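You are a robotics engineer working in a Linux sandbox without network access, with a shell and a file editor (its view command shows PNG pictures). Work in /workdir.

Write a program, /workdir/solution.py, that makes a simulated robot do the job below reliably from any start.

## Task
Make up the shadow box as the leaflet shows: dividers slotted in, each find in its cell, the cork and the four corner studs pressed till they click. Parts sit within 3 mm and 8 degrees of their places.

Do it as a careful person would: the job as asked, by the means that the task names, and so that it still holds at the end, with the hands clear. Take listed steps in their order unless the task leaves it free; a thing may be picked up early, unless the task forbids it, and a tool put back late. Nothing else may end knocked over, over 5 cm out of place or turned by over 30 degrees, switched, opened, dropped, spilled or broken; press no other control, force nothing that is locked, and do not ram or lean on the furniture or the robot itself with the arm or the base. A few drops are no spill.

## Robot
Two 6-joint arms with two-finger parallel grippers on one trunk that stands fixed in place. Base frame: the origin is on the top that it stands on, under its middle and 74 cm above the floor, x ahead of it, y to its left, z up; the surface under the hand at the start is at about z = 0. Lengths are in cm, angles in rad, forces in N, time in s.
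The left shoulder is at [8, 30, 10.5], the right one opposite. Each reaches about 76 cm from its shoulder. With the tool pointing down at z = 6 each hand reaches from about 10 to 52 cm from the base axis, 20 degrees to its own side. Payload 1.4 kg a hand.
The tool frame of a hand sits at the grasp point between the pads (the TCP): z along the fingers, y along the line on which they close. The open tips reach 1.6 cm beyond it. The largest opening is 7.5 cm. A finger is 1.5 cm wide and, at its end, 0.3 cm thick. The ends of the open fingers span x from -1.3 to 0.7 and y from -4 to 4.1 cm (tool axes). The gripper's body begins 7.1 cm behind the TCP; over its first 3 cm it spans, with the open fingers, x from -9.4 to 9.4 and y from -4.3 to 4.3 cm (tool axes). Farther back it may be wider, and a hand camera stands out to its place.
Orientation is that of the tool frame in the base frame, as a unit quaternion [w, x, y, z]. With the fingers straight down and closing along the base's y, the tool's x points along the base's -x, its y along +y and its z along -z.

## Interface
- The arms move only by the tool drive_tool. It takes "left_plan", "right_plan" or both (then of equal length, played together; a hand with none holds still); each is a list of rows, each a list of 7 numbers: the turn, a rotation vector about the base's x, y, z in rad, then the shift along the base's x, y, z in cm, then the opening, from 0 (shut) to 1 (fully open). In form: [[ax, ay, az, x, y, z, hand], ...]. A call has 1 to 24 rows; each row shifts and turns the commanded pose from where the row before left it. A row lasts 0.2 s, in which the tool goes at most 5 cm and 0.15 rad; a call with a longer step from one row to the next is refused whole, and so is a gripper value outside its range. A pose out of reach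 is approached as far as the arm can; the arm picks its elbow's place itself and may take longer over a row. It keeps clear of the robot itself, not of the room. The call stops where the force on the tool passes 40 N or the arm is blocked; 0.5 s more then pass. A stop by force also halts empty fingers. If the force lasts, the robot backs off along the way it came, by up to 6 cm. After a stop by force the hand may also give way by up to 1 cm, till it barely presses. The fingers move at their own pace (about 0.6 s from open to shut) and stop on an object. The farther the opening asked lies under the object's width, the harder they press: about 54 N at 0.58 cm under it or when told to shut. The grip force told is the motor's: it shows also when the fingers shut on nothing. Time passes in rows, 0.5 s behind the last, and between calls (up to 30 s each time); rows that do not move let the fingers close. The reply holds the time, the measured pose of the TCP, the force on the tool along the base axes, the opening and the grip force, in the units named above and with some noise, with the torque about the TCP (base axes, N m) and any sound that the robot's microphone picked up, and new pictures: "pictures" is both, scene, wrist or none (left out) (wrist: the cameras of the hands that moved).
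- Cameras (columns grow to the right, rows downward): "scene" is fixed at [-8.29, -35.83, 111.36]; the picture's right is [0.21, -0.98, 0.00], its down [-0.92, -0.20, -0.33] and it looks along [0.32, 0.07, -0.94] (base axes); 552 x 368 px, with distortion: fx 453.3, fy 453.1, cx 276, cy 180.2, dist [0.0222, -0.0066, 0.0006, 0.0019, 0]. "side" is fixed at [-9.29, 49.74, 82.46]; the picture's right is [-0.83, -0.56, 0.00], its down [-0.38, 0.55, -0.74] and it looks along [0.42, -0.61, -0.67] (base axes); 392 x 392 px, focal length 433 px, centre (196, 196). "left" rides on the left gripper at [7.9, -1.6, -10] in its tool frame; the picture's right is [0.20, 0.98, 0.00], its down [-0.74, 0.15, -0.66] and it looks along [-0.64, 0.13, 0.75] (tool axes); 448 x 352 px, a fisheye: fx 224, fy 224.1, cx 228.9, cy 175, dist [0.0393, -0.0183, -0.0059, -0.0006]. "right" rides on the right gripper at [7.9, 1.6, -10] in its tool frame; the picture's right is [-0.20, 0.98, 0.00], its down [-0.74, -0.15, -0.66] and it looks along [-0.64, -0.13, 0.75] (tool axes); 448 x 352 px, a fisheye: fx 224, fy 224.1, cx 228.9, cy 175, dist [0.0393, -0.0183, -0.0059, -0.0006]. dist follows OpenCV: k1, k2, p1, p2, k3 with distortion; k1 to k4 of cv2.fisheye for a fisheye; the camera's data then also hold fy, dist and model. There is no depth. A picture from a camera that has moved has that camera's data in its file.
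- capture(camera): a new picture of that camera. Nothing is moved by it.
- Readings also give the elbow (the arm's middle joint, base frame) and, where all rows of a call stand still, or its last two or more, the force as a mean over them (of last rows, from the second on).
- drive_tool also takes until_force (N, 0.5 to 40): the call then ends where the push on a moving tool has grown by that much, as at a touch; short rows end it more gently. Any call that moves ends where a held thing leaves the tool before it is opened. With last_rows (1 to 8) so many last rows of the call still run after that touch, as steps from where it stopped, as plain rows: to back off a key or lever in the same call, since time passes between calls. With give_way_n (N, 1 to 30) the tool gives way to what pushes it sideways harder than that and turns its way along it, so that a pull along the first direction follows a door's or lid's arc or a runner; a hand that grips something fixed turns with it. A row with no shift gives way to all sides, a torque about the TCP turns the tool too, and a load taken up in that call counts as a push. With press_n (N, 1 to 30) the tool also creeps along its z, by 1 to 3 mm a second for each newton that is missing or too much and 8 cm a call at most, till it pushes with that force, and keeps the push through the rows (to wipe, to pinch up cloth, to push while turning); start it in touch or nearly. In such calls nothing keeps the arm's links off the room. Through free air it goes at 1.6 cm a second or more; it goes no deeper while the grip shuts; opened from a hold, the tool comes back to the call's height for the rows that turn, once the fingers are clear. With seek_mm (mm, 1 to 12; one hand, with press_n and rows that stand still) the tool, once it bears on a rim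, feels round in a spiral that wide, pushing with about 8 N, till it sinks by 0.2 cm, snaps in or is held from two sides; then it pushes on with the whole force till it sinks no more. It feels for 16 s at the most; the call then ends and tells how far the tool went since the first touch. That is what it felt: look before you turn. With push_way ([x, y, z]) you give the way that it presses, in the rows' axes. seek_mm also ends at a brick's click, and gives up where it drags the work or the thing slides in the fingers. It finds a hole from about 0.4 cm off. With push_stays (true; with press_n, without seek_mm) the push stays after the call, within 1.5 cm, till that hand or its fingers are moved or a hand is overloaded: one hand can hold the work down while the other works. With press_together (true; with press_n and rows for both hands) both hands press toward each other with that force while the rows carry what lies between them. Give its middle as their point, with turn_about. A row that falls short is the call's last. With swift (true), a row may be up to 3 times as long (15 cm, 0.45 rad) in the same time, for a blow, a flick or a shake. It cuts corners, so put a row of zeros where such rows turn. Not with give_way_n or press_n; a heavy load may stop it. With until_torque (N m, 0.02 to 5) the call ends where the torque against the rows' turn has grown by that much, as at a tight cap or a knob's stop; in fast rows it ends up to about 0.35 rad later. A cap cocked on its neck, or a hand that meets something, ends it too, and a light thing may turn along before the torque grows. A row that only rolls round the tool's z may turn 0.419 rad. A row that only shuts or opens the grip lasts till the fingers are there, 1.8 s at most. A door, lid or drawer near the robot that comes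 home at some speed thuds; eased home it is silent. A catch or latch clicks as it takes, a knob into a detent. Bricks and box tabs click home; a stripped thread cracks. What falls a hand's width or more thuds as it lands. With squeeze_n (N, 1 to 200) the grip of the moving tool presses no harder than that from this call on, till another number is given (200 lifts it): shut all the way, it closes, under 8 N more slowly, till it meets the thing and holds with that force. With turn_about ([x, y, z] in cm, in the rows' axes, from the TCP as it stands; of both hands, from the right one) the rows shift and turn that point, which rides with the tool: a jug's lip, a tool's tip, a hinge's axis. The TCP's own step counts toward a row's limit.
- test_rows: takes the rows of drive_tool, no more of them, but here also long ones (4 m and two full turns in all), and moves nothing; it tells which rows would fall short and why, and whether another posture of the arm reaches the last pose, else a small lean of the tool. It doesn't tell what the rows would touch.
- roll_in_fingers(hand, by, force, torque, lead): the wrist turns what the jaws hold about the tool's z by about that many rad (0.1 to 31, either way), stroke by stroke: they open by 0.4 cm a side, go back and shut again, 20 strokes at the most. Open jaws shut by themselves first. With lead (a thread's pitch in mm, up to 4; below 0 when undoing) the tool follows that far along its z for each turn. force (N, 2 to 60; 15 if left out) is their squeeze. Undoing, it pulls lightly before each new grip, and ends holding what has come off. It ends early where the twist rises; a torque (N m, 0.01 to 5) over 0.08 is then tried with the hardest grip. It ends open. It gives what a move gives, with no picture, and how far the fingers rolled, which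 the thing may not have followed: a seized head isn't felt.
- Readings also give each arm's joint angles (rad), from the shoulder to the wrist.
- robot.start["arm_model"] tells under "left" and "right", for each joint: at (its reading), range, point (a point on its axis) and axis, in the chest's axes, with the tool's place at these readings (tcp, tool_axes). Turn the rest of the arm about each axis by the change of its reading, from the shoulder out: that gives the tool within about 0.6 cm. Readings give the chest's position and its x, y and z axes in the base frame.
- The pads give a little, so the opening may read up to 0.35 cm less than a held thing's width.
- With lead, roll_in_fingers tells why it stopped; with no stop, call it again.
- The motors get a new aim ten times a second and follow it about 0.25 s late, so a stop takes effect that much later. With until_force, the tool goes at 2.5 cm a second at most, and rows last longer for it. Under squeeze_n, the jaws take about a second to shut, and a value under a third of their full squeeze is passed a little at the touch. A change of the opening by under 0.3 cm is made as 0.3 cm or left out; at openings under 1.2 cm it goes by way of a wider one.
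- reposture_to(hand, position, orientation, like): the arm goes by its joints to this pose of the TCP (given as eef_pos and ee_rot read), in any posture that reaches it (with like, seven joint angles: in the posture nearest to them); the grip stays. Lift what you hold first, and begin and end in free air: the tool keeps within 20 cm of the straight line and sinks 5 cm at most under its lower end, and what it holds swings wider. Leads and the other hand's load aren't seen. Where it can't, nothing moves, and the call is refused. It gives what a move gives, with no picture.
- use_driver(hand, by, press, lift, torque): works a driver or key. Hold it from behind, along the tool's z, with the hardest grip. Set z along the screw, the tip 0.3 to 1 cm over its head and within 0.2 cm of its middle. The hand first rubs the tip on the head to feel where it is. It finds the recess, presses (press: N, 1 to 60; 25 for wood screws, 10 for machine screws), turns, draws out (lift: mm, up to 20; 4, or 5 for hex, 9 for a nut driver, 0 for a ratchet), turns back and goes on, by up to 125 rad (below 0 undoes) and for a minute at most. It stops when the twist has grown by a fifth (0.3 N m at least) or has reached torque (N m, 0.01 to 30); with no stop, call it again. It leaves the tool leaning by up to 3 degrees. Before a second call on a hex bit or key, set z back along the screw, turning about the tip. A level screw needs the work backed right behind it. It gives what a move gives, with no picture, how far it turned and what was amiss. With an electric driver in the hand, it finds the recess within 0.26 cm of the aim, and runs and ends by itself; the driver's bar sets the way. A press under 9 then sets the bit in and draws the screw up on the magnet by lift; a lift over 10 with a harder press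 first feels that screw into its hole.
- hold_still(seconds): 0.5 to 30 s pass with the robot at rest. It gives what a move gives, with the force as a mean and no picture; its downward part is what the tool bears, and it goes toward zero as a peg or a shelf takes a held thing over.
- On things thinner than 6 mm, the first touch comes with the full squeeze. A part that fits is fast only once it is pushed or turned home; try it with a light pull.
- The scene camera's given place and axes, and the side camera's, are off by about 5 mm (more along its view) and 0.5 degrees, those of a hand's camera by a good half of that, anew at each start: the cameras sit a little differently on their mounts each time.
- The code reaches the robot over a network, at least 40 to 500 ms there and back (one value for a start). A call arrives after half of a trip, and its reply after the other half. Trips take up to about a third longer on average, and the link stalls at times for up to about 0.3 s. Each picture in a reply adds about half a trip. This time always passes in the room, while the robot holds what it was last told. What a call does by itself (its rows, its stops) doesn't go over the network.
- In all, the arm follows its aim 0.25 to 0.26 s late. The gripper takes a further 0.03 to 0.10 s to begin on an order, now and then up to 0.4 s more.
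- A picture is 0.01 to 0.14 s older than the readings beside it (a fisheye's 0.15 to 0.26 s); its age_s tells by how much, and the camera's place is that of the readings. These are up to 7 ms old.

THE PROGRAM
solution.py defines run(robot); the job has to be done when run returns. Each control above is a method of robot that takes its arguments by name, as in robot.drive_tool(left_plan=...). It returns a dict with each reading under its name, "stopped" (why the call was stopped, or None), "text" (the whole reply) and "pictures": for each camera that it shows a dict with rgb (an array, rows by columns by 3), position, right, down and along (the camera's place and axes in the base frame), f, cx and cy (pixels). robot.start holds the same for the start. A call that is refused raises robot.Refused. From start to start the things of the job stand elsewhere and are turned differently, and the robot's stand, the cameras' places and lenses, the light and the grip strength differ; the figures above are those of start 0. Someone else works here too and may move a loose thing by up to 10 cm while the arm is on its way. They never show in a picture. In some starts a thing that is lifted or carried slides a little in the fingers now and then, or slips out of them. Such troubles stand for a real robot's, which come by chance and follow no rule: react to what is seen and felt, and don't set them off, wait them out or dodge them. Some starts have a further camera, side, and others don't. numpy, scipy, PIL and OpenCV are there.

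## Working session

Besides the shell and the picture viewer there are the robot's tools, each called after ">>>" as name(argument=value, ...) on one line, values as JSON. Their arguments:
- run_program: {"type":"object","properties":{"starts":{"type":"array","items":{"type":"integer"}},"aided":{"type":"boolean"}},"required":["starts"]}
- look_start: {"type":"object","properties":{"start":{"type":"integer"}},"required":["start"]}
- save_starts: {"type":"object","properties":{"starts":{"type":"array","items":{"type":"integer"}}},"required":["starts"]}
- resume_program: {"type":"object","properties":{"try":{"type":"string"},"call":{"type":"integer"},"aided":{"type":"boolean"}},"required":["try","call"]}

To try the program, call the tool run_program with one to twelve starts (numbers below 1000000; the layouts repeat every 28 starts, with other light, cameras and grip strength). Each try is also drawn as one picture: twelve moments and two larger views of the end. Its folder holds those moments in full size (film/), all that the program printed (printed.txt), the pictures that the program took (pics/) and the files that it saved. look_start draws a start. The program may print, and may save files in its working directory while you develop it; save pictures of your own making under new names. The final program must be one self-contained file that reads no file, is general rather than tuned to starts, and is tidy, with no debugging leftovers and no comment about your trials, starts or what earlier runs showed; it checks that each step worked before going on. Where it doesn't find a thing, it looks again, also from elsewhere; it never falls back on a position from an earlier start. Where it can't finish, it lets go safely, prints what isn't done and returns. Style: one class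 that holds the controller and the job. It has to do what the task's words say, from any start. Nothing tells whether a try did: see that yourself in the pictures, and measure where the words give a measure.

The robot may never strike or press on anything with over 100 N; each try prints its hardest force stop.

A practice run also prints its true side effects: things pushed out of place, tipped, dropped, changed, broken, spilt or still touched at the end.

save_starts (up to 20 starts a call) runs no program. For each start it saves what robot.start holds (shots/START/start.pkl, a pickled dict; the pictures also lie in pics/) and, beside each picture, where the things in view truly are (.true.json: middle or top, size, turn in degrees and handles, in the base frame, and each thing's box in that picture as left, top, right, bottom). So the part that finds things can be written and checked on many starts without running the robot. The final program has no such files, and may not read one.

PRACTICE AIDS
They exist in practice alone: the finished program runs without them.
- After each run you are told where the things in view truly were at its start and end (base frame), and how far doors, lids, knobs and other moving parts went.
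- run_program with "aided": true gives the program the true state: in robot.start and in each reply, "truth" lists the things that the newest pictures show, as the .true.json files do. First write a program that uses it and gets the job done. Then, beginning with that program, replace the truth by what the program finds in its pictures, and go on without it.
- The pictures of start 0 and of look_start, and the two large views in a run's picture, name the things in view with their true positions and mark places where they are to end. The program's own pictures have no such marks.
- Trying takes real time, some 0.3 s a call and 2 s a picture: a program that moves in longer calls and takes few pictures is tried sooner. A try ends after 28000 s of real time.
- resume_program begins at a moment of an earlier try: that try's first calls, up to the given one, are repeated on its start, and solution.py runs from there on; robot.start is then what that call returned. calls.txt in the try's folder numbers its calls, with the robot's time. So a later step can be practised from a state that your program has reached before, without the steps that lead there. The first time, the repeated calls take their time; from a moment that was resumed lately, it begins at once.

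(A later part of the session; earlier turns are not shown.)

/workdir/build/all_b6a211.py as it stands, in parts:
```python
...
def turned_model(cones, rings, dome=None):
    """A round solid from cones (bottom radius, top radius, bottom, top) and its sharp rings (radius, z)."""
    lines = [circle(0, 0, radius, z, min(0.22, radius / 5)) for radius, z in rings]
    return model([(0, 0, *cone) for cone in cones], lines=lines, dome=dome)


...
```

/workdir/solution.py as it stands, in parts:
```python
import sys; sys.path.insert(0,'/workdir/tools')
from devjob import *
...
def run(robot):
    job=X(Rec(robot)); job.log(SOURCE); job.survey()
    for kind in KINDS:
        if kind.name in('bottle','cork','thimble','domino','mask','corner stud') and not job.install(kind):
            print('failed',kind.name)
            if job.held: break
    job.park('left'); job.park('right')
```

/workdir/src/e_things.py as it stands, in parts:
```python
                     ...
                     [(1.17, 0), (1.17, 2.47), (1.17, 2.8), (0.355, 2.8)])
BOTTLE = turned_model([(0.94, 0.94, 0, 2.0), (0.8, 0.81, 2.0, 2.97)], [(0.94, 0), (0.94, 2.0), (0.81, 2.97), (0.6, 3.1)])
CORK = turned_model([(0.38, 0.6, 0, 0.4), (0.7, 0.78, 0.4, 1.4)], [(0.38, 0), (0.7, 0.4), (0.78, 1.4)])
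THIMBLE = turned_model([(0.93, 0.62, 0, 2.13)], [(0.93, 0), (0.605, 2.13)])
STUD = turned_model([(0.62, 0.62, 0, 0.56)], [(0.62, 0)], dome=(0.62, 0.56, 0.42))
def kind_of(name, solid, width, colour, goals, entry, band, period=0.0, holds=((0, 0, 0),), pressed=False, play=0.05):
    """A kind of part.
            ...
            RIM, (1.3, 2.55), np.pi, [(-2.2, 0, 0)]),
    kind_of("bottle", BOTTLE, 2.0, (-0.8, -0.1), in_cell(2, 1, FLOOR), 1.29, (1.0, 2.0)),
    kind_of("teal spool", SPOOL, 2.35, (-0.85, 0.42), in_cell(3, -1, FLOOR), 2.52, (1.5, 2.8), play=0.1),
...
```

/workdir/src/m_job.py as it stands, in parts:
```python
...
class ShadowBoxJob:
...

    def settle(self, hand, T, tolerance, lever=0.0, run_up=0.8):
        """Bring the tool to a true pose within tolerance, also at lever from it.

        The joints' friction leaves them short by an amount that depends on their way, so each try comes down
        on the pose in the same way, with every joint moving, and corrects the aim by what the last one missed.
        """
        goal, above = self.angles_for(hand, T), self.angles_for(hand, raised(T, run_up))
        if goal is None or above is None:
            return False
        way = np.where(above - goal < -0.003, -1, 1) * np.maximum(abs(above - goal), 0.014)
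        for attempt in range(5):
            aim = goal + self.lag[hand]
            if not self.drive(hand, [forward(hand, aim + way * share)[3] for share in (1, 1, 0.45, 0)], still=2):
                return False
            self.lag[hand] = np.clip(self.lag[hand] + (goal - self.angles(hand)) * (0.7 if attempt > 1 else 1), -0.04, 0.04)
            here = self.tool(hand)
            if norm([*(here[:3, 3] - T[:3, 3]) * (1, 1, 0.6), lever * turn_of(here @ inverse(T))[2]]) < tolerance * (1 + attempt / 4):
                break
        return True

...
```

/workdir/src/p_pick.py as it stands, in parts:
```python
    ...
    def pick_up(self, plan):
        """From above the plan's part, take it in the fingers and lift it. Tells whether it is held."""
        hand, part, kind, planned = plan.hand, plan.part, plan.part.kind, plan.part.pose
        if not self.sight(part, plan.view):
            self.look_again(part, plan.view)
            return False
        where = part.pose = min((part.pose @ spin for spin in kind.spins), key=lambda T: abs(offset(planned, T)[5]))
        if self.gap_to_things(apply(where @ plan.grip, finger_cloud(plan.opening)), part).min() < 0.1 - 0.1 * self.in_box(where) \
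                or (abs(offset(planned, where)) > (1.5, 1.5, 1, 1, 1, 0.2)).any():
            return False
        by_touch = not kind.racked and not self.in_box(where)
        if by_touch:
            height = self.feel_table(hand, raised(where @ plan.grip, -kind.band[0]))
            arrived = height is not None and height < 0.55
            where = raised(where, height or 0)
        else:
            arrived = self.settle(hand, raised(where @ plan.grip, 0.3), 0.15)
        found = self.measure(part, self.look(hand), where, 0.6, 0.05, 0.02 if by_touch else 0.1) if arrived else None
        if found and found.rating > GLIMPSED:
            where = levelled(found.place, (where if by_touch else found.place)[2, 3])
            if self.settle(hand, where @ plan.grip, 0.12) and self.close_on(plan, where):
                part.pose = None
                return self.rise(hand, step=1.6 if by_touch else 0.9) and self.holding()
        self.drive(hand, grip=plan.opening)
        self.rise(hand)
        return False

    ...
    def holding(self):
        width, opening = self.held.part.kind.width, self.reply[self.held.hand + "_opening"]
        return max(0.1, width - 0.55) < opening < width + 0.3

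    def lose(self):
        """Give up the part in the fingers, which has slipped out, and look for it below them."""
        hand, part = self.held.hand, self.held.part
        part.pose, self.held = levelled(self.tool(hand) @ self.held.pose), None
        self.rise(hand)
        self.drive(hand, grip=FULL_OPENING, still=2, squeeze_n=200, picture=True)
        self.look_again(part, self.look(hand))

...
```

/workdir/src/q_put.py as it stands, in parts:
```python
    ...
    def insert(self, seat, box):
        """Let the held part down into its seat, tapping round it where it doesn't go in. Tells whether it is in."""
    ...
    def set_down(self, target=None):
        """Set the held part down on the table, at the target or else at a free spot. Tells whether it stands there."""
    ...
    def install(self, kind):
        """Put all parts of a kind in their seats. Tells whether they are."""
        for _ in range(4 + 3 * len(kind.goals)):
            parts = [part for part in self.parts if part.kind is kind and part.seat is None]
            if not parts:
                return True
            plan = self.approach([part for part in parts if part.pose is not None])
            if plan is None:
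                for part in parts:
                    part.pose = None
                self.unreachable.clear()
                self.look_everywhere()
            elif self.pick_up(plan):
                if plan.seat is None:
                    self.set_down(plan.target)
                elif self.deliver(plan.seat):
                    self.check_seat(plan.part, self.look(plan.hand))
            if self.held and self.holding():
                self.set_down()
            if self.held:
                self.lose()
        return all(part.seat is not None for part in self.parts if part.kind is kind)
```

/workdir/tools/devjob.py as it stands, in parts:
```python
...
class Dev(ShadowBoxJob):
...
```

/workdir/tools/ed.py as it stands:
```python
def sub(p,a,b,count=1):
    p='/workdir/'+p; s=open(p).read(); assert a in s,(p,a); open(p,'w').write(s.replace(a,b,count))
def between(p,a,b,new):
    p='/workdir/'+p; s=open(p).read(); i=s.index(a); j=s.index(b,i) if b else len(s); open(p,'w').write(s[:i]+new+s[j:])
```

```bash
cd /workdir; cat > /tmp/e1.py <<'EOF'
import sys; sys.path.insert(0,'/workdir/tools')
from ed import *
sub('src/e_things.py','''BOTTLE = turned_model([(0.94, 0.94, 0, 2.0), (0.8, 0.81, 2.0, 2.97)], [(0.94, 0), (0.94, 2.0), (0.81, 2.97), (0.6, 3.1)])''',
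'''BOTTLE = turned_model([(0.98, 0.98, 0, 2.05), (0.776, 0.776, 2.05, 2.75), (0.837, 0.837, 2.75, 3.03)],
                      [(0.98, 0), (0.776, 2.31), (0.837, 3.03), (0.574, 3.04)])''')
sub('src/e_things.py','''THIMBLE = turned_model([(0.93, 0.62, 0, 2.13)], [(0.93, 0), (0.605, 2.13)])''','''THIMBLE = turned_model([(0.96, 0.6, 0, 2.14)], [(0.96, 0), (0.605, 2.14)])''')
sub('src/e_things.py','''kind_of("bottle", BOTTLE, 2.0, (-0.8, -0.1)''','''kind_of("bottle", BOTTLE, 2.0, (-1.0, -0.1)''')
sub('src/m_job.py','''            if norm([*(here[:3, 3] - T[:3, 3]) * (1, 1, 0.6), lever''','''            if norm([*(here[:3, 3] - T[:3, 3]) * (1, 1, upright), lever''')
sub('src/m_job.py','''def settle(self, hand, T, tolerance, lever=0.0, run_up=0.8):
        """Bring the tool to a true pose within tolerance, also at lever from it.
''','''def settle(self, hand, T, tolerance, lever=0.0, upright=0.6, run_up=0.8):
        """Bring the tool to a true pose within tolerance, also at lever from it; a miss in height counts by upright.
''')
sub('src/p_pick.py','self.settle(hand, where @ plan.grip, 0.12) and','self.settle(hand, where @ plan.grip, 0.1, upright=1) and')
sub('src/q_put.py','''            if self.held and self.holding():
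                self.set_down()
            if self.held:
                self.lose()
''','''            if self.held and self.holding() and not self.set_down() and self.holding():
                return False
            if self.held:
                self.lose()
''')
EOF
python /tmp/e1.py; cat tools/dev.py; cat >> tools/devjob.py <<'EOF'
class Abort(Exception): pass
_old=Dev.log
def _log(s,*a):
    _old(s,*a)
    if a and a[0] in ('LOSE','LOOK_EVERYWHERE','SET_DOWN','LOOK_AGAIN','FIND_BOX_AGAIN'):
        s.troubles=getattr(s,'troubles',0)+1
        if s.troubles>getattr(s,'patience',99): raise Abort()
Dev.log=_log
EOF
sed -i 's/job=X(Rec(robot)); job.log(SOURCE)/job=X(Rec(robot)); job.patience=3; job.log(SOURCE)/' solution.py; cat solution.py | tail -7
```

```text
# dev helpers: recording robot wrapper and replay
from lib import *
class Rec:
    """wraps the robot, logs calls and replies (with pictures) to calls.pkl"""
    def __init__(s,robot):
        s.r=robot; s.Refused=robot.Refused; s.f=open('calls.pkl','wb'); s.start=robot.start; s.n=0; s.truth={}
        pickle.dump(('start',{},robot.start),s.f); s.f.flush()
    def __getattr__(s,name):
        def call(**k):
            r=getattr(s.r,name)(**k); s.n+=1; pickle.dump((name,k,r),s.f); s.f.flush(); return r
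        return call
def calls(path):
    f=open(path,'rb'); out=[]
    while True:
        try: out.append(pickle.load(f))
        except (EOFError,pickle.UnpicklingError): return out
class Fake:
    """kinematic stand-in that returns the start pictures"""
    class Refused(Exception): pass
    def __init__(s,n):
        s.start=pickle.load(open(f'/workdir/shots/{n}/start.pkl','rb')); s.pics=dict(s.start['pictures']); s.d=dict(s.start); s.t=0
        s.T={h:pose_from_reading(s.d[h+'_eef_pos'],s.d[h+'_ee_rot']) for h in HANDS}
    def drive_tool(s,pictures=None,**k):
        from scipy.spatial.transform import Rotation as R
        for h in HANDS:
            for r in k.get(h+'_plan',[]):
                assert norm(r[:3])<=.15 and norm(r[3:6])<=5
                T=s.T[h].copy(); T[:3,:3]=pose(turn=r[:3])[:3,:3]@T[:3,:3]; T[:3,3]+=r[3:6]; s.T[h]=T; s.t+=.2
                if joint_margin(joints_for(h,T))<0: print('LIMIT',h,joints_for(h,T))
            s.d[h+'_eef_pos']=s.T[h][:3,3].tolist(); s.d[h+'_ee_rot']=np.roll(R.from_matrix(s.T[h][:3,:3]).as_quat(),1).tolist()
        s.t+=.8
        return {**s.d,'time':s.t,'stopped':None,'text':'','pictures':dict(s.pics) if pictures else {}}
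    def capture(s,camera): return {'pictures':dict(s.pics)}
class Replay:
    """returns the recorded replies in order, whatever is asked"""
    class Refused(Exception): pass
        s.c=calls(path); s.start=s.c[0][2]; s.i=0
    def __getattr__(s,name):
        def call(**k):
            s.i+=1
            assert s.c[s.i][0]==name,(s.i,s.c[s.i][0],name)
            return s.c[s.i][2]
        return call
def load_views(run):
    """a job with all recorded pictures as views (uncalibrated)"""
    R=Replay(f'/workdir/runs/{run}/calls.pkl'); job=ShadowBoxJob(R); job.views=[]
    for i,(name,k,r) in enumerate(R.c):
        if name!='capture': job.reply=r
        for n,p in (r.get('pictures') or {}).items():
            v=job.view_of(n,p); v.call=i; v.name=n; v.truth=r.get('truth'); v.reply=job.reply; job.views.append(v)
    job.calls=R.c
    return job
def bgr(view): return np.clip(view.image,0,255).astype(np.uint8)[...,::-1].copy()
def calibrated(run,fresh=False):
    job=load_views(run); f=f'/workdir/runs/{run}/cal.pkl'
    if os.path.exists(f) and not fresh: job.state,job.covariance,job.leaflet,job.table=pickle.load(open(f,'rb'))
    else:
        allv=job.views; job.views=allv[:23]; job.map_room(); box=find_box(job.views); job.state[BOX_STATE]=*box[:2,3],yaw_of(box),0
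        job.views=allv; job.calibrate(); job.views=allv[:23]; job.map_room(); job.views=allv
        pickle.dump((job.state,job.covariance,job.leaflet,job.table),open(f,'wb'))
    for v in job.views:
        if v.hand: v.camera=job.camera(v.hand,v.q); v.gripper=(inverse(job.mount(v.hand)),v.gripper[1])
    return job
def run(robot):
    job=X(Rec(robot)); job.patience=3; job.log(SOURCE); job.survey()
    for kind in KINDS:
        if kind.name in('bottle','cork','thimble','domino','mask','corner stud') and not job.install(kind):
            print('failed',kind.name)
            if job.held: break
    job.park('left'); job.park('right')
```

>>> run_program(starts=[1,3])

```text
start 1: the program ran to its end; ended at 731 s after 426 calls; force stops 0; side effects: none; picture: runs/018_start1/film.png
truly, at the start (base frame, cm): shadow box middle [27.8, -9.9, 2.1], turned -92.0 degrees; red spool middle [32.1, -44.3, 1.4], turned 150.0 degrees; teal spool middle [20.8, -27.9, 1.4], turned 121.0 degrees; tiny bottle middle [41.1, 4.2, 1.6], turned -145.0 degrees; large cog middle [31.4, -39.3, 0.4], turned -89.0 degrees; small cog middle [28.6, -50.9, 0.4], turned -105.0 degrees; large disc bead middle [11.4, -44.5, 0.4], turned 68.0 degrees; small disc bead middle [22.2, -35.6, 0.4], turned -174.0 degrees; domino middle [39.5, -9.2, 0.5], turned 63.0 degrees; resin mask middle [41.8, -17.1, 0.5], turned 170.0 degrees; thimble middle [15.9, -6.2, 1.1], turned 158.0 degrees; long divider middle [21.5, 18.3, 1.8], turned -90.0 degrees; short divider middle [26.0, 18.3, 1.8], turned -90.0 degrees; short divider middle [30.5, 18.3, 1.8], turned -90.0 degrees; short divider middle [35.0, 18.3, 1.8], turned -90.0 degrees; cork middle [16.5, -29.9, 0.7], turned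 -82.0 degrees
truly, at the end (base frame, cm): shadow box middle [26.8, -9.4, 2.1], turned -94.0 degrees; red spool middle [32.1, -44.3, 1.4], turned 150.0 degrees; teal spool middle [20.8, -27.9, 1.4], turned 121.0 degrees; tiny bottle middle [29.8, -12.5, 2.2], turned 119.0 degrees; large cog middle [31.4, -39.3, 0.4], turned -89.0 degrees; small cog middle [28.6, -50.9, 0.4], turned -105.0 degrees; large disc bead middle [11.4, -44.5, 0.4], turned 68.0 degrees; small disc bead middle [22.2, -35.6, 0.4], turned -174.0 degrees; domino middle [23.9, -6.2, 2.7], turned 86.0 degrees; resin mask middle [30.2, -6.6, 2.9], turned -94.0 degrees; thimble middle [23.6, -12.2, 2.7], turned 77.0 degrees; long divider middle [21.5, 18.3, 1.8], turned -90.0 degrees; short divider middle [26.0, 18.3, 1.8], turned -90.0 degrees; short divider middle [30.5, 18.3, 1.8], turned -90.0 degrees; short divider middle [35.0, 18.3, 1.8], turned -90.0 degrees; cork middle [29.8, -12.5, 3.9], turned -88.0 degrees

start 3: the program ran to its end; ended at 623 s after 326 calls; force stops 0; side effects: none; picture: runs/018_start3/film.png
truly, at the start (base frame, cm): shadow box middle [27.6, 14.9, 2.1], turned -90.0 degrees; red spool middle [15.5, -5.3, 1.4], turned 179.0 degrees; teal spool middle [36.4, -21.3, 1.4], turned -14.0 degrees; tiny bottle middle [16.0, 9.9, 1.6], turned 37.0 degrees; large cog middle [27.7, -16.5, 0.4], turned -53.0 degrees; small cog middle [8.7, 4.5, 0.4], turned 60.0 degrees; large disc bead middle [31.5, -3.1, 0.4], turned -15.0 degrees; small disc bead middle [14.3, -13.4, 0.4], turned 54.0 degrees; domino middle [5.7, -7.2, 0.5], turned -176.0 degrees; resin mask middle [37.3, -9.8, 0.5], turned 54.0 degrees; thimble middle [50.2, -6.9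, 1.1], turned 161.0 degrees; long divider middle [22.9, 43.4, 1.8], turned -86.0 degrees; short divider middle [26.0, 43.3, 1.8], turned -90.0 degrees; short divider middle [30.5, 43.3, 1.8], turned -90.0 degrees; short divider middle [35.0, 43.3, 1.8], turned -90.0 degrees; cork middle [19.3, -22.1, 0.7], turned 24.0 degrees
truly, at the end (base frame, cm): shadow box middle [27.6, 14.9, 2.1], turned -90.0 degrees; red spool middle [15.5, -5.3, 1.4], turned 179.0 degrees; teal spool middle [36.4, -21.3, 1.4], turned -14.0 degrees; tiny bottle middle [30.7, 11.9, 2.2], turned 83.0 degrees; large cog middle [27.7, -16.5, 0.4], turned -53.0 degrees; small cog middle [8.7, 4.5, 0.4], turned 60.0 degrees; large disc bead middle [31.5, -3.1, 0.4], turned -15.0 degrees; small disc bead middle [14.3, -13.4, 0.4], turned 54.0 degrees; domino middle [24.4, 17.9, 2.7], turned -90.0 degrees; resin mask middle [30.8, 18.0, 2.9], turned -90.0 degrees; thimble middle [24.5, 12.0, 2.7], turned -170.0 degrees; long divider middle [22.9, 43.4, 1.8], turned -86.0 degrees; short divider middle [26.0, 43.3, 1.8], turned -90.0 degrees; short divider middle [30.5, 43.3, 1.8], turned -90.0 degrees; short divider middle [35.0, 43.3, 1.8], turned -90.0 degrees; cork middle [30.7, 11.9, 3.9], turned -27.0 degrees
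```

```bash
cd /workdir; cut -c1-170 runs/018_start3/log.txt
```

```text
#0 t0 /workdir/build/all_6a020a.py
#49 t101 calibrate True 9 [27.91 15.30 4.73 -0.01]
#49 t101 STOCK missing []
#49 t101 PLAN bottle left lean 0 cost 0.8 from [16 10] to [31 12] 
#53 t141  measure bottle 0.61 [0.06 -0.20 -0.10 0.00]
#54 t144  settle True n 1 err [0.07 -0.03 0.10] 
#55 t145  glide feel_table  err [0.02 -0.05 0.63] F [2 0 8] 
#55 t145  table 0.08
#55 t145  measure bottle 0.64 [-0.05 0.18 -0.00 0.00]
#57 t149  settle True n 2 err [-0.04 -0.05 -0.01] 
#58 t151  close True 1.86 24.1 [-0.02 0.03 0.09]
#59 t152  glide rise  err [-0.05 0.17 -0.34] F [0 0 -1] 
#59 t152 pick True
#61 t155  box share 0.75 n 542 [-0.06 -0.09 0.02] [-7 -5 8]
#61 t155  held merit 0.64 n 55 [-0.05 0.02 0.00] [-2 -2 -0]  
#62 t157  settle True n 1 err [-0.04 -0.02 0.15] miss [0.03 0.02 1.23] 2
#63 t157  box share 0.75 n 502 [0.03 0.02 -0.00] [0 -7 -0]
#63 t157  held merit 0.72 n 62 [-0.00 -0.02 0.00] [-1 -1 -0]  miss [0.10 0.01 1.22] 5
#64 t160  settle True n 1 err [0.04 0.00 -0.01] miss [-0.05 -0.00 0.92] -1
#65 t161  glide insert  err [0.01 0.05 0.04] F [1 -0 -0] miss [0.01 -0.05 -0.08] 1
#66 t162  glide insert  err [0.03 0.04 0.30] F [1 -1 3] miss [-0.02 -0.05 -0.15] 1
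#66 t162 insert True miss [-0.02 -0.05 -0.15] 1
#67 t163  glide ease  err [-0.04 -0.01 0.01] F [-1 0 1] 
#69 t166  glide rise  err [-0.29 0.12 -0.42] F [1 -1 -1] 
#69 t166  box share 0.75 n 537 [0.02 -0.14 0.15] [-5 -3 -5]
#69 t166 SEATED bottle rating 0.49 share 0.49 n 43 [-0.03 -0.05 -0.02] [-20 1 -0]
#69 t166 PLAN cork right lean 10 cost 1.9 from [20 -22] to [31 12] 
#73 t176  measure cork 0.88 [0.04 -0.41 0.01 -0.00]
#74 t178  settle True n 1 err [0.15 0.09 0.05] 
#75 t180  glide feel_table  err [0.10 0.04 0.51] F [-0 2 6] 
#75 t180  table -0.04
#75 t180  measure cork 0.13 [0.55 0.21 -0.00 -0.00]
#77 t182  glide rise  err [0.01 -0.27 -0.10] F [-1 1 -1] 
#77 t182 pick False
#77 t182 PLAN cork right lean 10 cost 1.9 from [20 -22] to [31 12] 
#79 t184  measure cork 0.27 [0.71 -1.40 0.01 0.00]
#79 t184 LOOK_AGAIN
#79 t184   look_again -> None
#79 t184 pick False
#79 t184 PLAN cork right lean 10 cost 1.9 from [26 -28] to [31 12] 
#81 t187  measure cork 0.90 [-0.02 -0.13 0.03 0.00]
#82 t189  settle True n 1 err [-0.01 -0.09 0.22] 
#83 t190  glide feel_table  err [-0.01 0.01 0.40] F [1 -0 5] 
#83 t190  table -0.15
#83 t190  measure cork 0.91 [0.04 0.16 0.00 -0.00]
#85 t194  settle True n 2 err [0.01 0.11 -0.04] 
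#86 t196  close True 1.46 50.8 [0.04 0.00 0.12]
#87 t197  glide rise  err [-0.02 -0.13 -0.45] F [-1 -0 -1] 
#87 t197 pick True
#89 t201  box share 0.74 n 381 [0.00 0.10 -0.06] [-3 3 -3]
#89 t201  held merit 0.73 n 22 [0.03 0.00 0.00] [0 -1 0]  
#91 t205  settle True n 2 err [-0.03 0.06 -0.09] miss [0.06 -0.00 0.86] 6
#92 t205  box share 0.75 n 373 [0.07 0.16 -0.02] [-4 2 -3]
#92 t205  held merit 0.72 n 21 [-0.01 -0.00 -0.00] [0 -1 -0]  miss [0.19 0.06 0.84] 8
#93 t207  settle True n 1 err [-0.07 0.06 0.00] miss [0.07 0.03 0.80] -4
#94 t209  glide insert  err [0.09 -0.01 0.29] F [1 1 1] miss [-0.04 -0.07 0.04] 3
#95 t211  glide press 6 err [0.05 -0.14 0.05] F [0 0 6] miss [-0.14 0.03 -0.15] 3
#96 t213  glide press 12 err [0.04 -0.28 -0.15] F [1 2 13] miss [-0.27 0.12 -0.35] 4
#97 t215 drive True None ['heard: snap']
#97 t215  glide press 18 err [0.00 -0.41 -0.33] F [-0 1 18] miss [-0.38 0.23 -0.53] 7
#97 t215 insert True miss [-0.38 0.23 -0.53] 7
#98 t216  glide ease  err [-0.04 0.27 0.41] F [-4 -3 0] 
#100 t219  glide rise  err [0.10 -0.07 0.15] F [5 5 2] 
#100 t219  box share 0.75 n 402 [-0.11 0.18 0.21] [-3 11 -2]
#100 t219 SEATED cork rating 0.83 share 0.83 n 30 [-0.00 0.00 0.01] [2 -11 -0]
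#100 t219 PLAN thimble right lean 30 cost 3.2 from [51 -6] to [25 12] 
#102 t225  measure thimble 0.55 [-0.05 -0.46 -0.07 -0.00]
#104 t228  settle True n 2 err [-0.05 0.04 0.17] 
#105 t230  glide feel_table  err [0.06 -0.04 0.00] F [-1 0 2] 
#106 t231  glide feel_table  err [0.05 -0.06 0.41] F [-2 -0 1] 
#106 t231  table -0.59
#106 t231  measure thimble 0.64 [0.16 0.27 -0.01 0.00]
#107 t233  settle True n 1 err [0.04 0.04 -0.01] 
#108 t235  close True 1.71 24.9 [0.02 0.08 0.22]
#109 t237  glide rise  err [-0.02 -0.14 -1.10] F [-4 -1 -2] 
#109 t237 pick True
#111 t242  box share 0.79 n 463 [-0.09 -0.40 0.08] [-22 5 3]
#111 t242  held merit 0.91 n 34 [-0.13 0.00 -0.03] [4 -2 0] SLID 
#112 t244  settle True n 1 err [0.03 -0.07 -0.01] miss [0.08 0.01 2.14] -4
#113 t244  box share 0.80 n 442 [0.04 0.07 0.02] [-16 5 -5]
#113 t244  held merit 0.84 n 31 [0.00 0.00 -0.00] [2 -1 0] SLID miss [-0.06 -0.19 2.19] 3
#114 t246  settle True n 1 err [-0.04 0.04 0.09] miss [-0.05 -0.03 2.09] 1
#115 t249  glide insert  err [0.11 -0.04 -0.17] F [0 0 1] miss [0.07 0.09 0.18] 3
#116 t250  glide insert  err [0.09 -0.01 0.44] F [-0 0 4] miss [0.02 0.07 -0.00] 3
#116 t250 insert True miss [0.02 0.07 -0.00] 3
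#117 t251  glide ease  err [0.05 -0.03 0.03] F [-1 -2 0] 
#119 t254  glide rise  err [0.06 -0.08 -0.90] F [0 1 -1] 
#119 t254  box share 0.79 n 480 [0.01 -0.02 0.07] [-14 6 -1]
#119 t254 SEATED thimble rating 0.65 share 0.65 n 28 [-0.05 0.09 0.00] [-4 -3 0]
#119 t254 PLAN domino left lean 0 cost 3.6 from [6 -7] to [25 18] 
#124 t266  measure domino 0.85 [0.02 0.06 0.39 -0.00]
#125 t268  settle True n 1 err [-0.03 0.03 -0.14] 
#126 t270  glide feel_table  err [-0.02 -0.02 1.00] F [-0 -2 6] 
#126 t270  table 0.45
#126 t270  measure domino 0.87 [0.16 0.05 0.01 0.01]
#127 t272  settle True n 1 err [0.01 -0.05 0.00] 
#128 t274  close True 2.11 24.5 [-0.00 -0.04 0.08]
#129 t276  glide rise  err [0.03 0.17 -0.75] F [0 -0 -1] 
#129 t276 pick True
#131 t279  box share 0.79 n 484 [-0.10 -0.06 -0.03] [1 -3 9]
#131 t279  held merit 0.62 n 68 [0.05 0.00 -0.00] [-9 1 0]  
#132 t282  settle True n 1 err [-0.09 0.08 -0.08] miss [0.08 -0.08 0.67] 1
#133 t282  box share 0.75 n 419 [-0.00 -0.05 -0.05] [-0 -2 3]
#133 t282  held merit 0.56 n 72 [-0.01 0.00 -0.00] [-10 1 -0]  miss [0.03 -0.11 0.69] 1
#134 t284  settle True n 1 err [-0.01 0.03 0.05] miss [0.20 0.15 0.65] 1
#135 t286  glide insert  err [-0.02 -0.01 0.70] F [1 0 8] miss [0.21 0.19 0.25] -1
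#136 t287  glide ease  err [-0.05 0.01 0.05] F [0 0 1] miss [0.26 0.18 0.30] -3
#137 t287  box share 0.78 n 432 [0.04 -0.08 -0.04] [-0 1 -2]
#137 t287  held merit 0.65 n 73 [0.00 0.00 -0.00] [-1 -0 -3]  miss [0.21 0.14 0.29] -3
#137 t287  BLOCKED excess -0.01 miss [0.22 0.14 0.30] -3
#142 t297  settle True n 5 err [-0.07 0.01 -0.10] miss [0.08 -0.01 0.50] 1
#143 t298  glide insert  err [0.02 -0.05 0.64] F [2 0 6] miss [-0.02 0.06 0.19] 1
#144 t299  glide ease  err [-0.07 0.03 0.04] F [-0 1 0] miss [0.05 0.02 0.23] 1
#145 t299  box share 0.78 n 427 [-0.01 -0.06 -0.01] [-1 -2 1]
#145 t299  held merit 0.59 n 75 [-0.00 0.00 -0.00] [-4 -0 -3]  miss [0.02 0.04 0.22] -3
#145 t299  BLOCKED excess -0.08 miss [0.07 0.05 0.30] -3
#150 t310  settle True n 5 err [0.05 0.05 -0.00] miss [-0.04 -0.05 0.60] 3
#151 t311  glide insert  err [0.06 -0.03 0.57] F [1 -0 6] miss [-0.06 0.04 0.12] 1
#152 t312  glide insert  err [0.06 -0.03 0.57] F [1 -1 6] miss [-0.06 0.04 0.12] 1
#152 t312 insert True miss [-0.06 0.04 0.12] 1
#153 t313  glide ease  err [-0.02 0.05 0.03] F [-1 -0 1] 
#155 t316  glide rise  err [0.05 0.01 -0.39] F [-0 0 -0] 
#155 t316  box share 0.77 n 476 [-0.04 0.02 -0.00] [-1 1 1]
#155 t316 SEATED domino rating 0.56 share 0.88 n 86 [-0.02 0.03 0.02] [12 -0 4]
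#155 t316 PLAN mask right lean 0 cost 2.5 from [38 -10] to [15 6] relay
#159 t328  measure mask 0.89 [0.16 0.22 -0.21 0.02]
#160 t331  settle True n 1 err [0.00 -0.07 -0.22] 
#161 t332  glide feel_table  err [0.09 -0.02 0.09] F [1 1 2] 
#162 t334  glide feel_table  err [0.06 0.02 0.53] F [3 1 5] 
#162 t334  table -0.47
#162 t334  measure mask 0.92 [-0.00 -0.10 0.00 -0.01]
#164 t338  settle True n 2 err [-0.02 0.05 0.01] 
#165 t339  close True 2.98 25.0 [0.00 -0.08 0.08]
#166 t341  glide rise  err [-0.04 -0.03 -0.65] F [-2 -2 -1] 
#166 t341 pick True
#166 t341 SET_DOWN
#168 t346  held merit 0.82 n 106 [-0.02 -0.00 -0.00] [-7 0 -2]  
#169 t348  settle True n 1 err [-0.09 -0.14 0.07] 
#170 t349  glide feel_table  err [0.05 0.02 0.71] F [0 -0 4] 
#170 t349  table 0.16
#171 t350  glide ease  err [0.02 -0.02 0.10] F [-2 -2 -1] 
#173 t354  glide rise  err [0.17 -0.02 -0.59] F [0 -0 -1] 
#173 t354   set_down -> True
#173 t354 PLAN mask left lean 0 cost 0.8 from [15 6] to [31 18] 
#177 t365  measure small cog 0.85 [-0.17 -0.19 0.06 0.01]
#177 t365  measure mask 0.87 [0.20 0.06 0.16 -0.01]
#178 t368  settle True n 1 err [-0.12 -0.16 0.04] 
#179 t369  glide feel_table  err [-0.01 -0.03 0.68] F [-0 -1 6] 
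#179 t369  table 0.13
#179 t369  measure mask 0.89 [-0.13 -0.08 0.01 0.00]
#181 t373  settle True n 2 err [-0.01 0.12 -0.03] 
#182 t375  close True 2.98 24.8 [0.00 0.12 0.06]
#183 t376  glide rise  err [-0.01 0.14 -0.58] F [0 0 -1] 
#183 t376 pick True
#185 t380  box share 0.72 n 451 [-0.04 0.04 -0.03] [1 1 1]
#185 t380  held merit 0.39 n 89 [-0.04 0.01 -0.00] [7 -0 -1]  
#186 t383  settle True n 1 err [-0.09 0.14 -0.03] miss [0.09 -0.15 0.88] -4
#187 t383  box share 0.73 n 435 [0.01 0.04 -0.04] [1 -0 2]
#187 t383  held merit 0.51 n 109 [-0.01 -0.00 -0.01] [8 0 1]  miss [0.10 -0.17 0.91] -5
#188 t386  settle True n 1 err [-0.03 0.01 -0.00] miss [0.03 -0.01 0.77] 1
#189 t388  glide insert  err [0.09 0.04 0.31] F [0 -0 4] miss [-0.09 -0.04 0.03] 3
#190 t388  glide insert  err [0.08 0.03 0.46] F [2 -1 6] miss [-0.08 -0.03 0.01] 3
#190 t388 insert True miss [-0.08 -0.03 0.01] 3
#191 t389  glide ease  err [-0.01 0.02 0.03] F [-0 -2 2] 
#193 t392  glide rise  err [0.07 0.05 -0.38] F [0 0 -0] 
#193 t392  box share 0.75 n 451 [-0.01 -0.02 -0.00] [-1 -0 0]
#193 t392 SEATED mask rating 0.73 share 0.79 n 109 [-0.04 0.13 0.02] [18 3 -0]
#193 t392 PLAN corner stud left lean 10 cost 1.6 from [38 22] to [22 3] 
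#195 t397  measure corner stud 0.74 [0.04 0.12 -0.02 -0.00]
#196 t399  settle True n 1 err [0.03 -0.07 -0.02] 
#197 t401  glide feel_table  err [0.08 0.00 0.43] F [-0 -0 6] 
#197 t401  table -0.12
#197 t401  measure corner stud 0.80 [0.04 0.06 -0.00 0.00]
#199 t404  settle True n 2 err [0.02 0.04 -0.04] 
#200 t406  close True 1.15 51.0 [-0.00 0.00 0.04]
#201 t407  glide rise  err [-0.18 -0.03 -0.34] F [-2 -0 -2] 
#201 t407 pick True
#203 t410  box share 0.75 n 302 [0.18 -0.13 0.02] [-5 -11 -2]
#203 t410  held merit 1.00 n 14 [-0.01 0.01 0.00] [-0 0 0]  
#204 t412  settle True n 1 err [-0.05 -0.18 0.25] miss [-0.13 0.12 1.26] 5
#205 t412  box share 0.75 n 279 [-0.04 -0.05 -0.01] [-5 -9 1]
#205 t412  held merit 1.00 n 14 [0.02 0.00 -0.00] [-0 -0 0]  miss [-0.13 0.22 1.30] 1
#208 t418  settle True n 3 err [0.02 -0.00 -0.06] miss [-0.01 -0.02 0.80] -4
#209 t420  glide insert  err [0.03 0.02 0.34] F [-1 -1 5] miss [0.01 -0.04 0.15] -4
#209 t420 EXPERIMENT
#213 t427  settle True n 4 err [0.02 -0.06 0.02] miss [0.23 0.01 0.87] 0
#214 t429  glide press  err [0.04 0.01 0.70] F [1 -1 6] miss [0.29 -0.04 0.60] 1
#215 t431  settle True n 1 err [0.02 -0.01 -0.07] miss [0.14 -0.01 0.78] -2
#216 t432  glide press  err [0.04 -0.07 0.24] F [-1 -0 2] miss [0.06 0.01 0.14] -0
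#221 t442  settle True n 5 err [0.04 -0.03 -0.09] miss [-0.04 -0.02 0.76] 1
#222 t443  glide press  err [0.00 0.02 0.23] F [1 -2 4] miss [0.02 -0.01 0.13] 3
#226 t451  settle True n 4 err [-0.03 0.02 -0.11] miss [-0.12 0.02 0.74] 3
#227 t452  glide press  err [-0.04 0.12 0.24] F [0 -1 5] miss [-0.02 -0.02 0.14] 3
#231 t460  settle True n 4 err [-0.01 -0.02 0.03] miss [-0.31 0.01 0.88] -1
#232 t462  glide press  err [-0.00 0.05 0.68] F [-0 -0 6] miss [-0.27 -0.02 0.59] -2
#236 t469  settle True n 4 err [-0.04 -0.01 -0.04] miss [0.01 0.18 0.81] 0
#237 t471  glide press  err [0.04 0.07 0.22] F [-1 0 3] miss [0.03 0.08 0.12] 0
#240 t476  settle True n 3 err [-0.01 -0.05 0.07] miss [-0.04 -0.12 0.92] -2
#241 t478  glide press  err [-0.09 -0.01 0.24] F [-0 -1 5] miss [0.04 -0.06 0.14] -1
#244 t484  settle True n 3 err [-0.03 -0.02 -0.05] miss [-0.01 0.03 0.80] 3
#245 t485  glide press  err [-0.07 0.02 0.22] F [-0 -1 4] miss [0.05 0.05 0.12] 3
#246 t487  glide press 6 err [-0.05 0.05 0.27] F [-0 -1 8] miss [0.07 0.02 0.07] 1
#247 t488 drive True None ['heard: snap']
#247 t488  glide press 12 err [-0.06 0.07 0.10] F [-1 1 14] miss [0.10 0.02 -0.10] 1
#247 t488 insert True miss [0.10 0.02 -0.10] 1
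#248 t489  glide ease  err [0.04 -0.03 0.12] F [-0 -1 0] 
#250 t492  glide rise  err [-0.05 0.03 -0.36] F [-0 0 -1] 
#250 t492  box share 0.77 n 295 [0.02 -0.09 0.04] [-5 -8 -3]
#250 t492 SEATED corner stud rating 0.79 share 0.79 n 29 [0.09 0.02 0.01] [-1 0 0]
#250 t492 PLAN corner stud left lean 10 cost 1.7 from [32 58] to [34 28] 
#252 t499  measure corner stud 0.97 [-0.01 -0.10 0.02 -0.00]
#252 t499  measure corner stud 1.00 [-0.16 -0.03 -0.02 -0.00]
#254 t503  settle True n 2 err [0.10 -0.08 0.01] 
#255 t505  glide feel_table  err [0.01 -0.02 0.68] F [2 1 7] 
#255 t505  table 0.13
#255 t505  measure corner stud 0.74 [-0.09 0.05 0.00 0.00]
#258 t510  settle True n 3 err [-0.01 0.04 0.09] 
#259 t512  close True 1.15 50.9 [-0.01 -0.01 -0.09]
#260 t513  glide rise  err [-0.22 -0.17 -0.76] F [-1 -2 -1] 
#260 t513 pick True
#262 t517  box share 0.82 n 382 [0.09 0.05 -0.07] [-2 -0 -7]
#262 t517  held merit 0.72 n 11 [-0.08 -0.01 0.01] [-0 0 0]  
#263 t519  settle True n 1 err [-0.09 -0.04 0.01] miss [0.06 0.09 1.02] 3
#264 t519  box share 0.81 n 368 [-0.12 0.01 -0.08] [-3 1 1]
#264 t519  held merit 0.92 n 13 [0.05 0.01 -0.01] [-0 0 0]  miss [0.01 0.20 1.04] -0
#266 t523  settle True n 2 err [0.02 0.00 0.02] miss [-0.02 -0.00 0.88] 4
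#267 t525  glide insert  err [-0.04 0.02 0.35] F [1 0 5] miss [0.05 0.01 0.16] -2
#268 t526  glide press 6 err [-0.05 0.01 0.30] F [1 -0 10] miss [0.05 0.02 0.10] -1
#269 t528 drive True None ['heard: snap']
#269 t528  glide press 12 err [-0.08 0.04 0.16] F [1 -0 16] miss [0.07 0.00 -0.04] -1
#269 t528 insert True miss [0.07 0.00 -0.04] -1
#270 t529  glide ease  err [0.06 0.03 0.06] F [-1 -1 3] 
#272 t531  glide rise  err [-0.10 0.08 -0.56] F [0 -0 -1] 
#272 t531  box share 0.83 n 378 [-0.02 0.05 -0.06] [-3 1 2]
#272 t531 SEATED corner stud rating 0.94 share 0.94 n 17 [0.01 -0.06 -0.00] [0 1 0]
#272 t531 PLAN corner stud left lean 10 cost 1.8 from [37 54] to [21 28] 
#274 t536  measure corner stud 0.95 [-0.05 0.14 0.03 -0.00]
#276 t540  settle True n 2 err [-0.08 -0.07 -0.05] 
#277 t541  glide feel_table  err [-0.01 0.00 0.56] F [1 0 6] 
#277 t541  table 0.01
#277 t541  measure corner stud 0.92 [-0.00 -0.11 0.00 0.00]
#279 t545  settle True n 2 err [0.04 0.01 0.07] 
#280 t546  close True 1.15 51.4 [-0.03 -0.03 -0.05]
#281 t548  glide rise  err [-0.18 -0.09 -0.55] F [-3 -3 -2] 
#281 t548 pick True
#283 t551  box share 0.79 n 296 [-0.10 0.03 -0.11] [-0 8 -4]
#283 t551  held merit 0.94 n 14 [-0.05 0.00 0.01] [-1 0 -0]  
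#284 t554  settle True n 1 err [-0.17 -0.05 0.13] miss [0.16 -0.09 1.14] -6
#285 t554  box share 0.76 n 265 [-0.11 0.11 -0.05] [2 5 4]
#285 t554  held merit 0.46 n 8 [-0.19 -0.00 -0.41] [-12 12 -0] SLID miss [0.10 -0.08 1.57] -11
#286 t556  settle True n 1 err [0.01 -0.07 -0.07] miss [0.05 0.05 1.24] 5
#287 t556  box share 0.80 n 270 [-0.08 0.04 -0.11] [3 7 1]
#287 t556  held merit 0.54 n 15 [0.18 -0.00 0.52] [-52 51 0] SLID miss [0.14 0.08 0.73] 7
#288 t559  settle True n 1 err [0.03 -0.05 -0.03] miss [0.01 0.05 1.28] 1
#289 t559  box share 0.81 n 262 [-0.00 0.03 -0.05] [4 4 0]
#289 t559  held merit 0.86 n 13 [-0.03 0.00 0.01] [-0 0 0] SLID miss [-0.05 0.03 1.26] 1
#293 t567  settle True n 4 err [0.06 0.00 -0.10] miss [-0.04 0.04 1.06] 0
#294 t569  glide insert  err [0.05 0.03 0.50] F [-0 -1 6] miss [-0.06 0.02 0.05] -4
#295 t570  glide press 6 err [0.00 0.03 0.19] F [-1 0 9] miss [-0.02 -0.02 -0.01] -8
#296 t572  glide press 12 err [-0.08 0.05 0.05] F [1 1 15] miss [0.02 -0.10 -0.15] -3
#297 t573 drive True None ['heard: snap']
#297 t573  glide press 18 err [-0.17 0.09 -0.09] F [2 0 19] miss [0.05 -0.20 -0.29] 2
#297 t573 insert True miss [0.05 -0.20 -0.29] 2
#298 t574  glide ease  err [0.20 -0.03 0.23] F [-1 0 2] 
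#300 t577  glide rise  err [-0.09 0.06 -0.31] F [-0 0 0] 
#300 t577  box share 0.84 n 267 [-0.03 0.07 -0.04] [2 3 4]
#300 t577 SEATED corner stud rating 0.95 share 0.95 n 18 [-0.03 0.05 0.01] [-1 -1 0]
#300 t577 PLAN corner stud left lean 10 cost 1.9 from [42 49] to [35 3] 
#302 t581  measure corner stud 1.00 [-0.18 0.08 0.01 0.00]
#303 t583  settle True n 1 err [-0.13 0.22 0.01] 
#304 t584  glide feel_table  err [0.03 0.20 0.48] F [-0 0 2] 
#304 t584  table -0.07
#304 t584  measure corner stud 0.84 [0.02 -0.03 0.00 0.00]
#307 t590  settle True n 3 err [-0.01 0.02 0.04] 
#308 t591  close True 1.18 50.8 [0.01 0.01 0.08]
#309 t593  glide rise  err [-0.20 -0.08 -0.74] F [2 1 -0] 
#309 t593 pick True
#311 t597  box share 0.85 n 175 [0.20 -0.13 -0.02] [-0 -7 -0]
#311 t597  held merit 0.90 n 14 [0.02 -0.00 -0.00] [-0 1 -0]  
#312 t599  settle True n 1 err [0.00 0.02 -0.05] miss [0.02 -0.02 0.96] -2
#313 t599  box share 0.82 n 165 [0.05 -0.12 -0.03] [-3 -7 7]
#313 t599  held merit 0.94 n 14 [-0.01 -0.01 0.00] [-0 0 0]  miss [-0.02 0.04 0.99] -8
#318 t609  settle True n 5 err [0.01 0.01 0.15] miss [-0.00 -0.02 1.01] -1
#319 t611  glide insert  err [0.01 -0.00 0.32] F [1 -1 4] miss [-0.02 -0.01 0.13] 1
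#320 t612  glide press 6 err [0.00 0.01 0.22] F [-0 0 9] miss [0.00 -0.01 0.02] -1
#321 t614 drive True None ['heard: snap']
#321 t614  glide press 12 err [-0.08 0.01 0.05] F [1 -0 15] miss [0.06 0.06 -0.15] -2
#321 t614 insert True miss [0.06 0.06 -0.15] -2
#322 t615  glide ease  err [0.05 -0.04 0.18] F [-0 -1 1] 
#324 t618  glide rise  err [-0.03 0.12 -0.70] F [-1 0 -1] 
#324 t618  box share 0.80 n 164 [0.07 -0.07 -0.01] [-1 -6 3]
#324 t618 SEATED corner stud rating 0.70 share 0.70 n 14 [0.08 0.10 0.01] [-2 -0 0]
```

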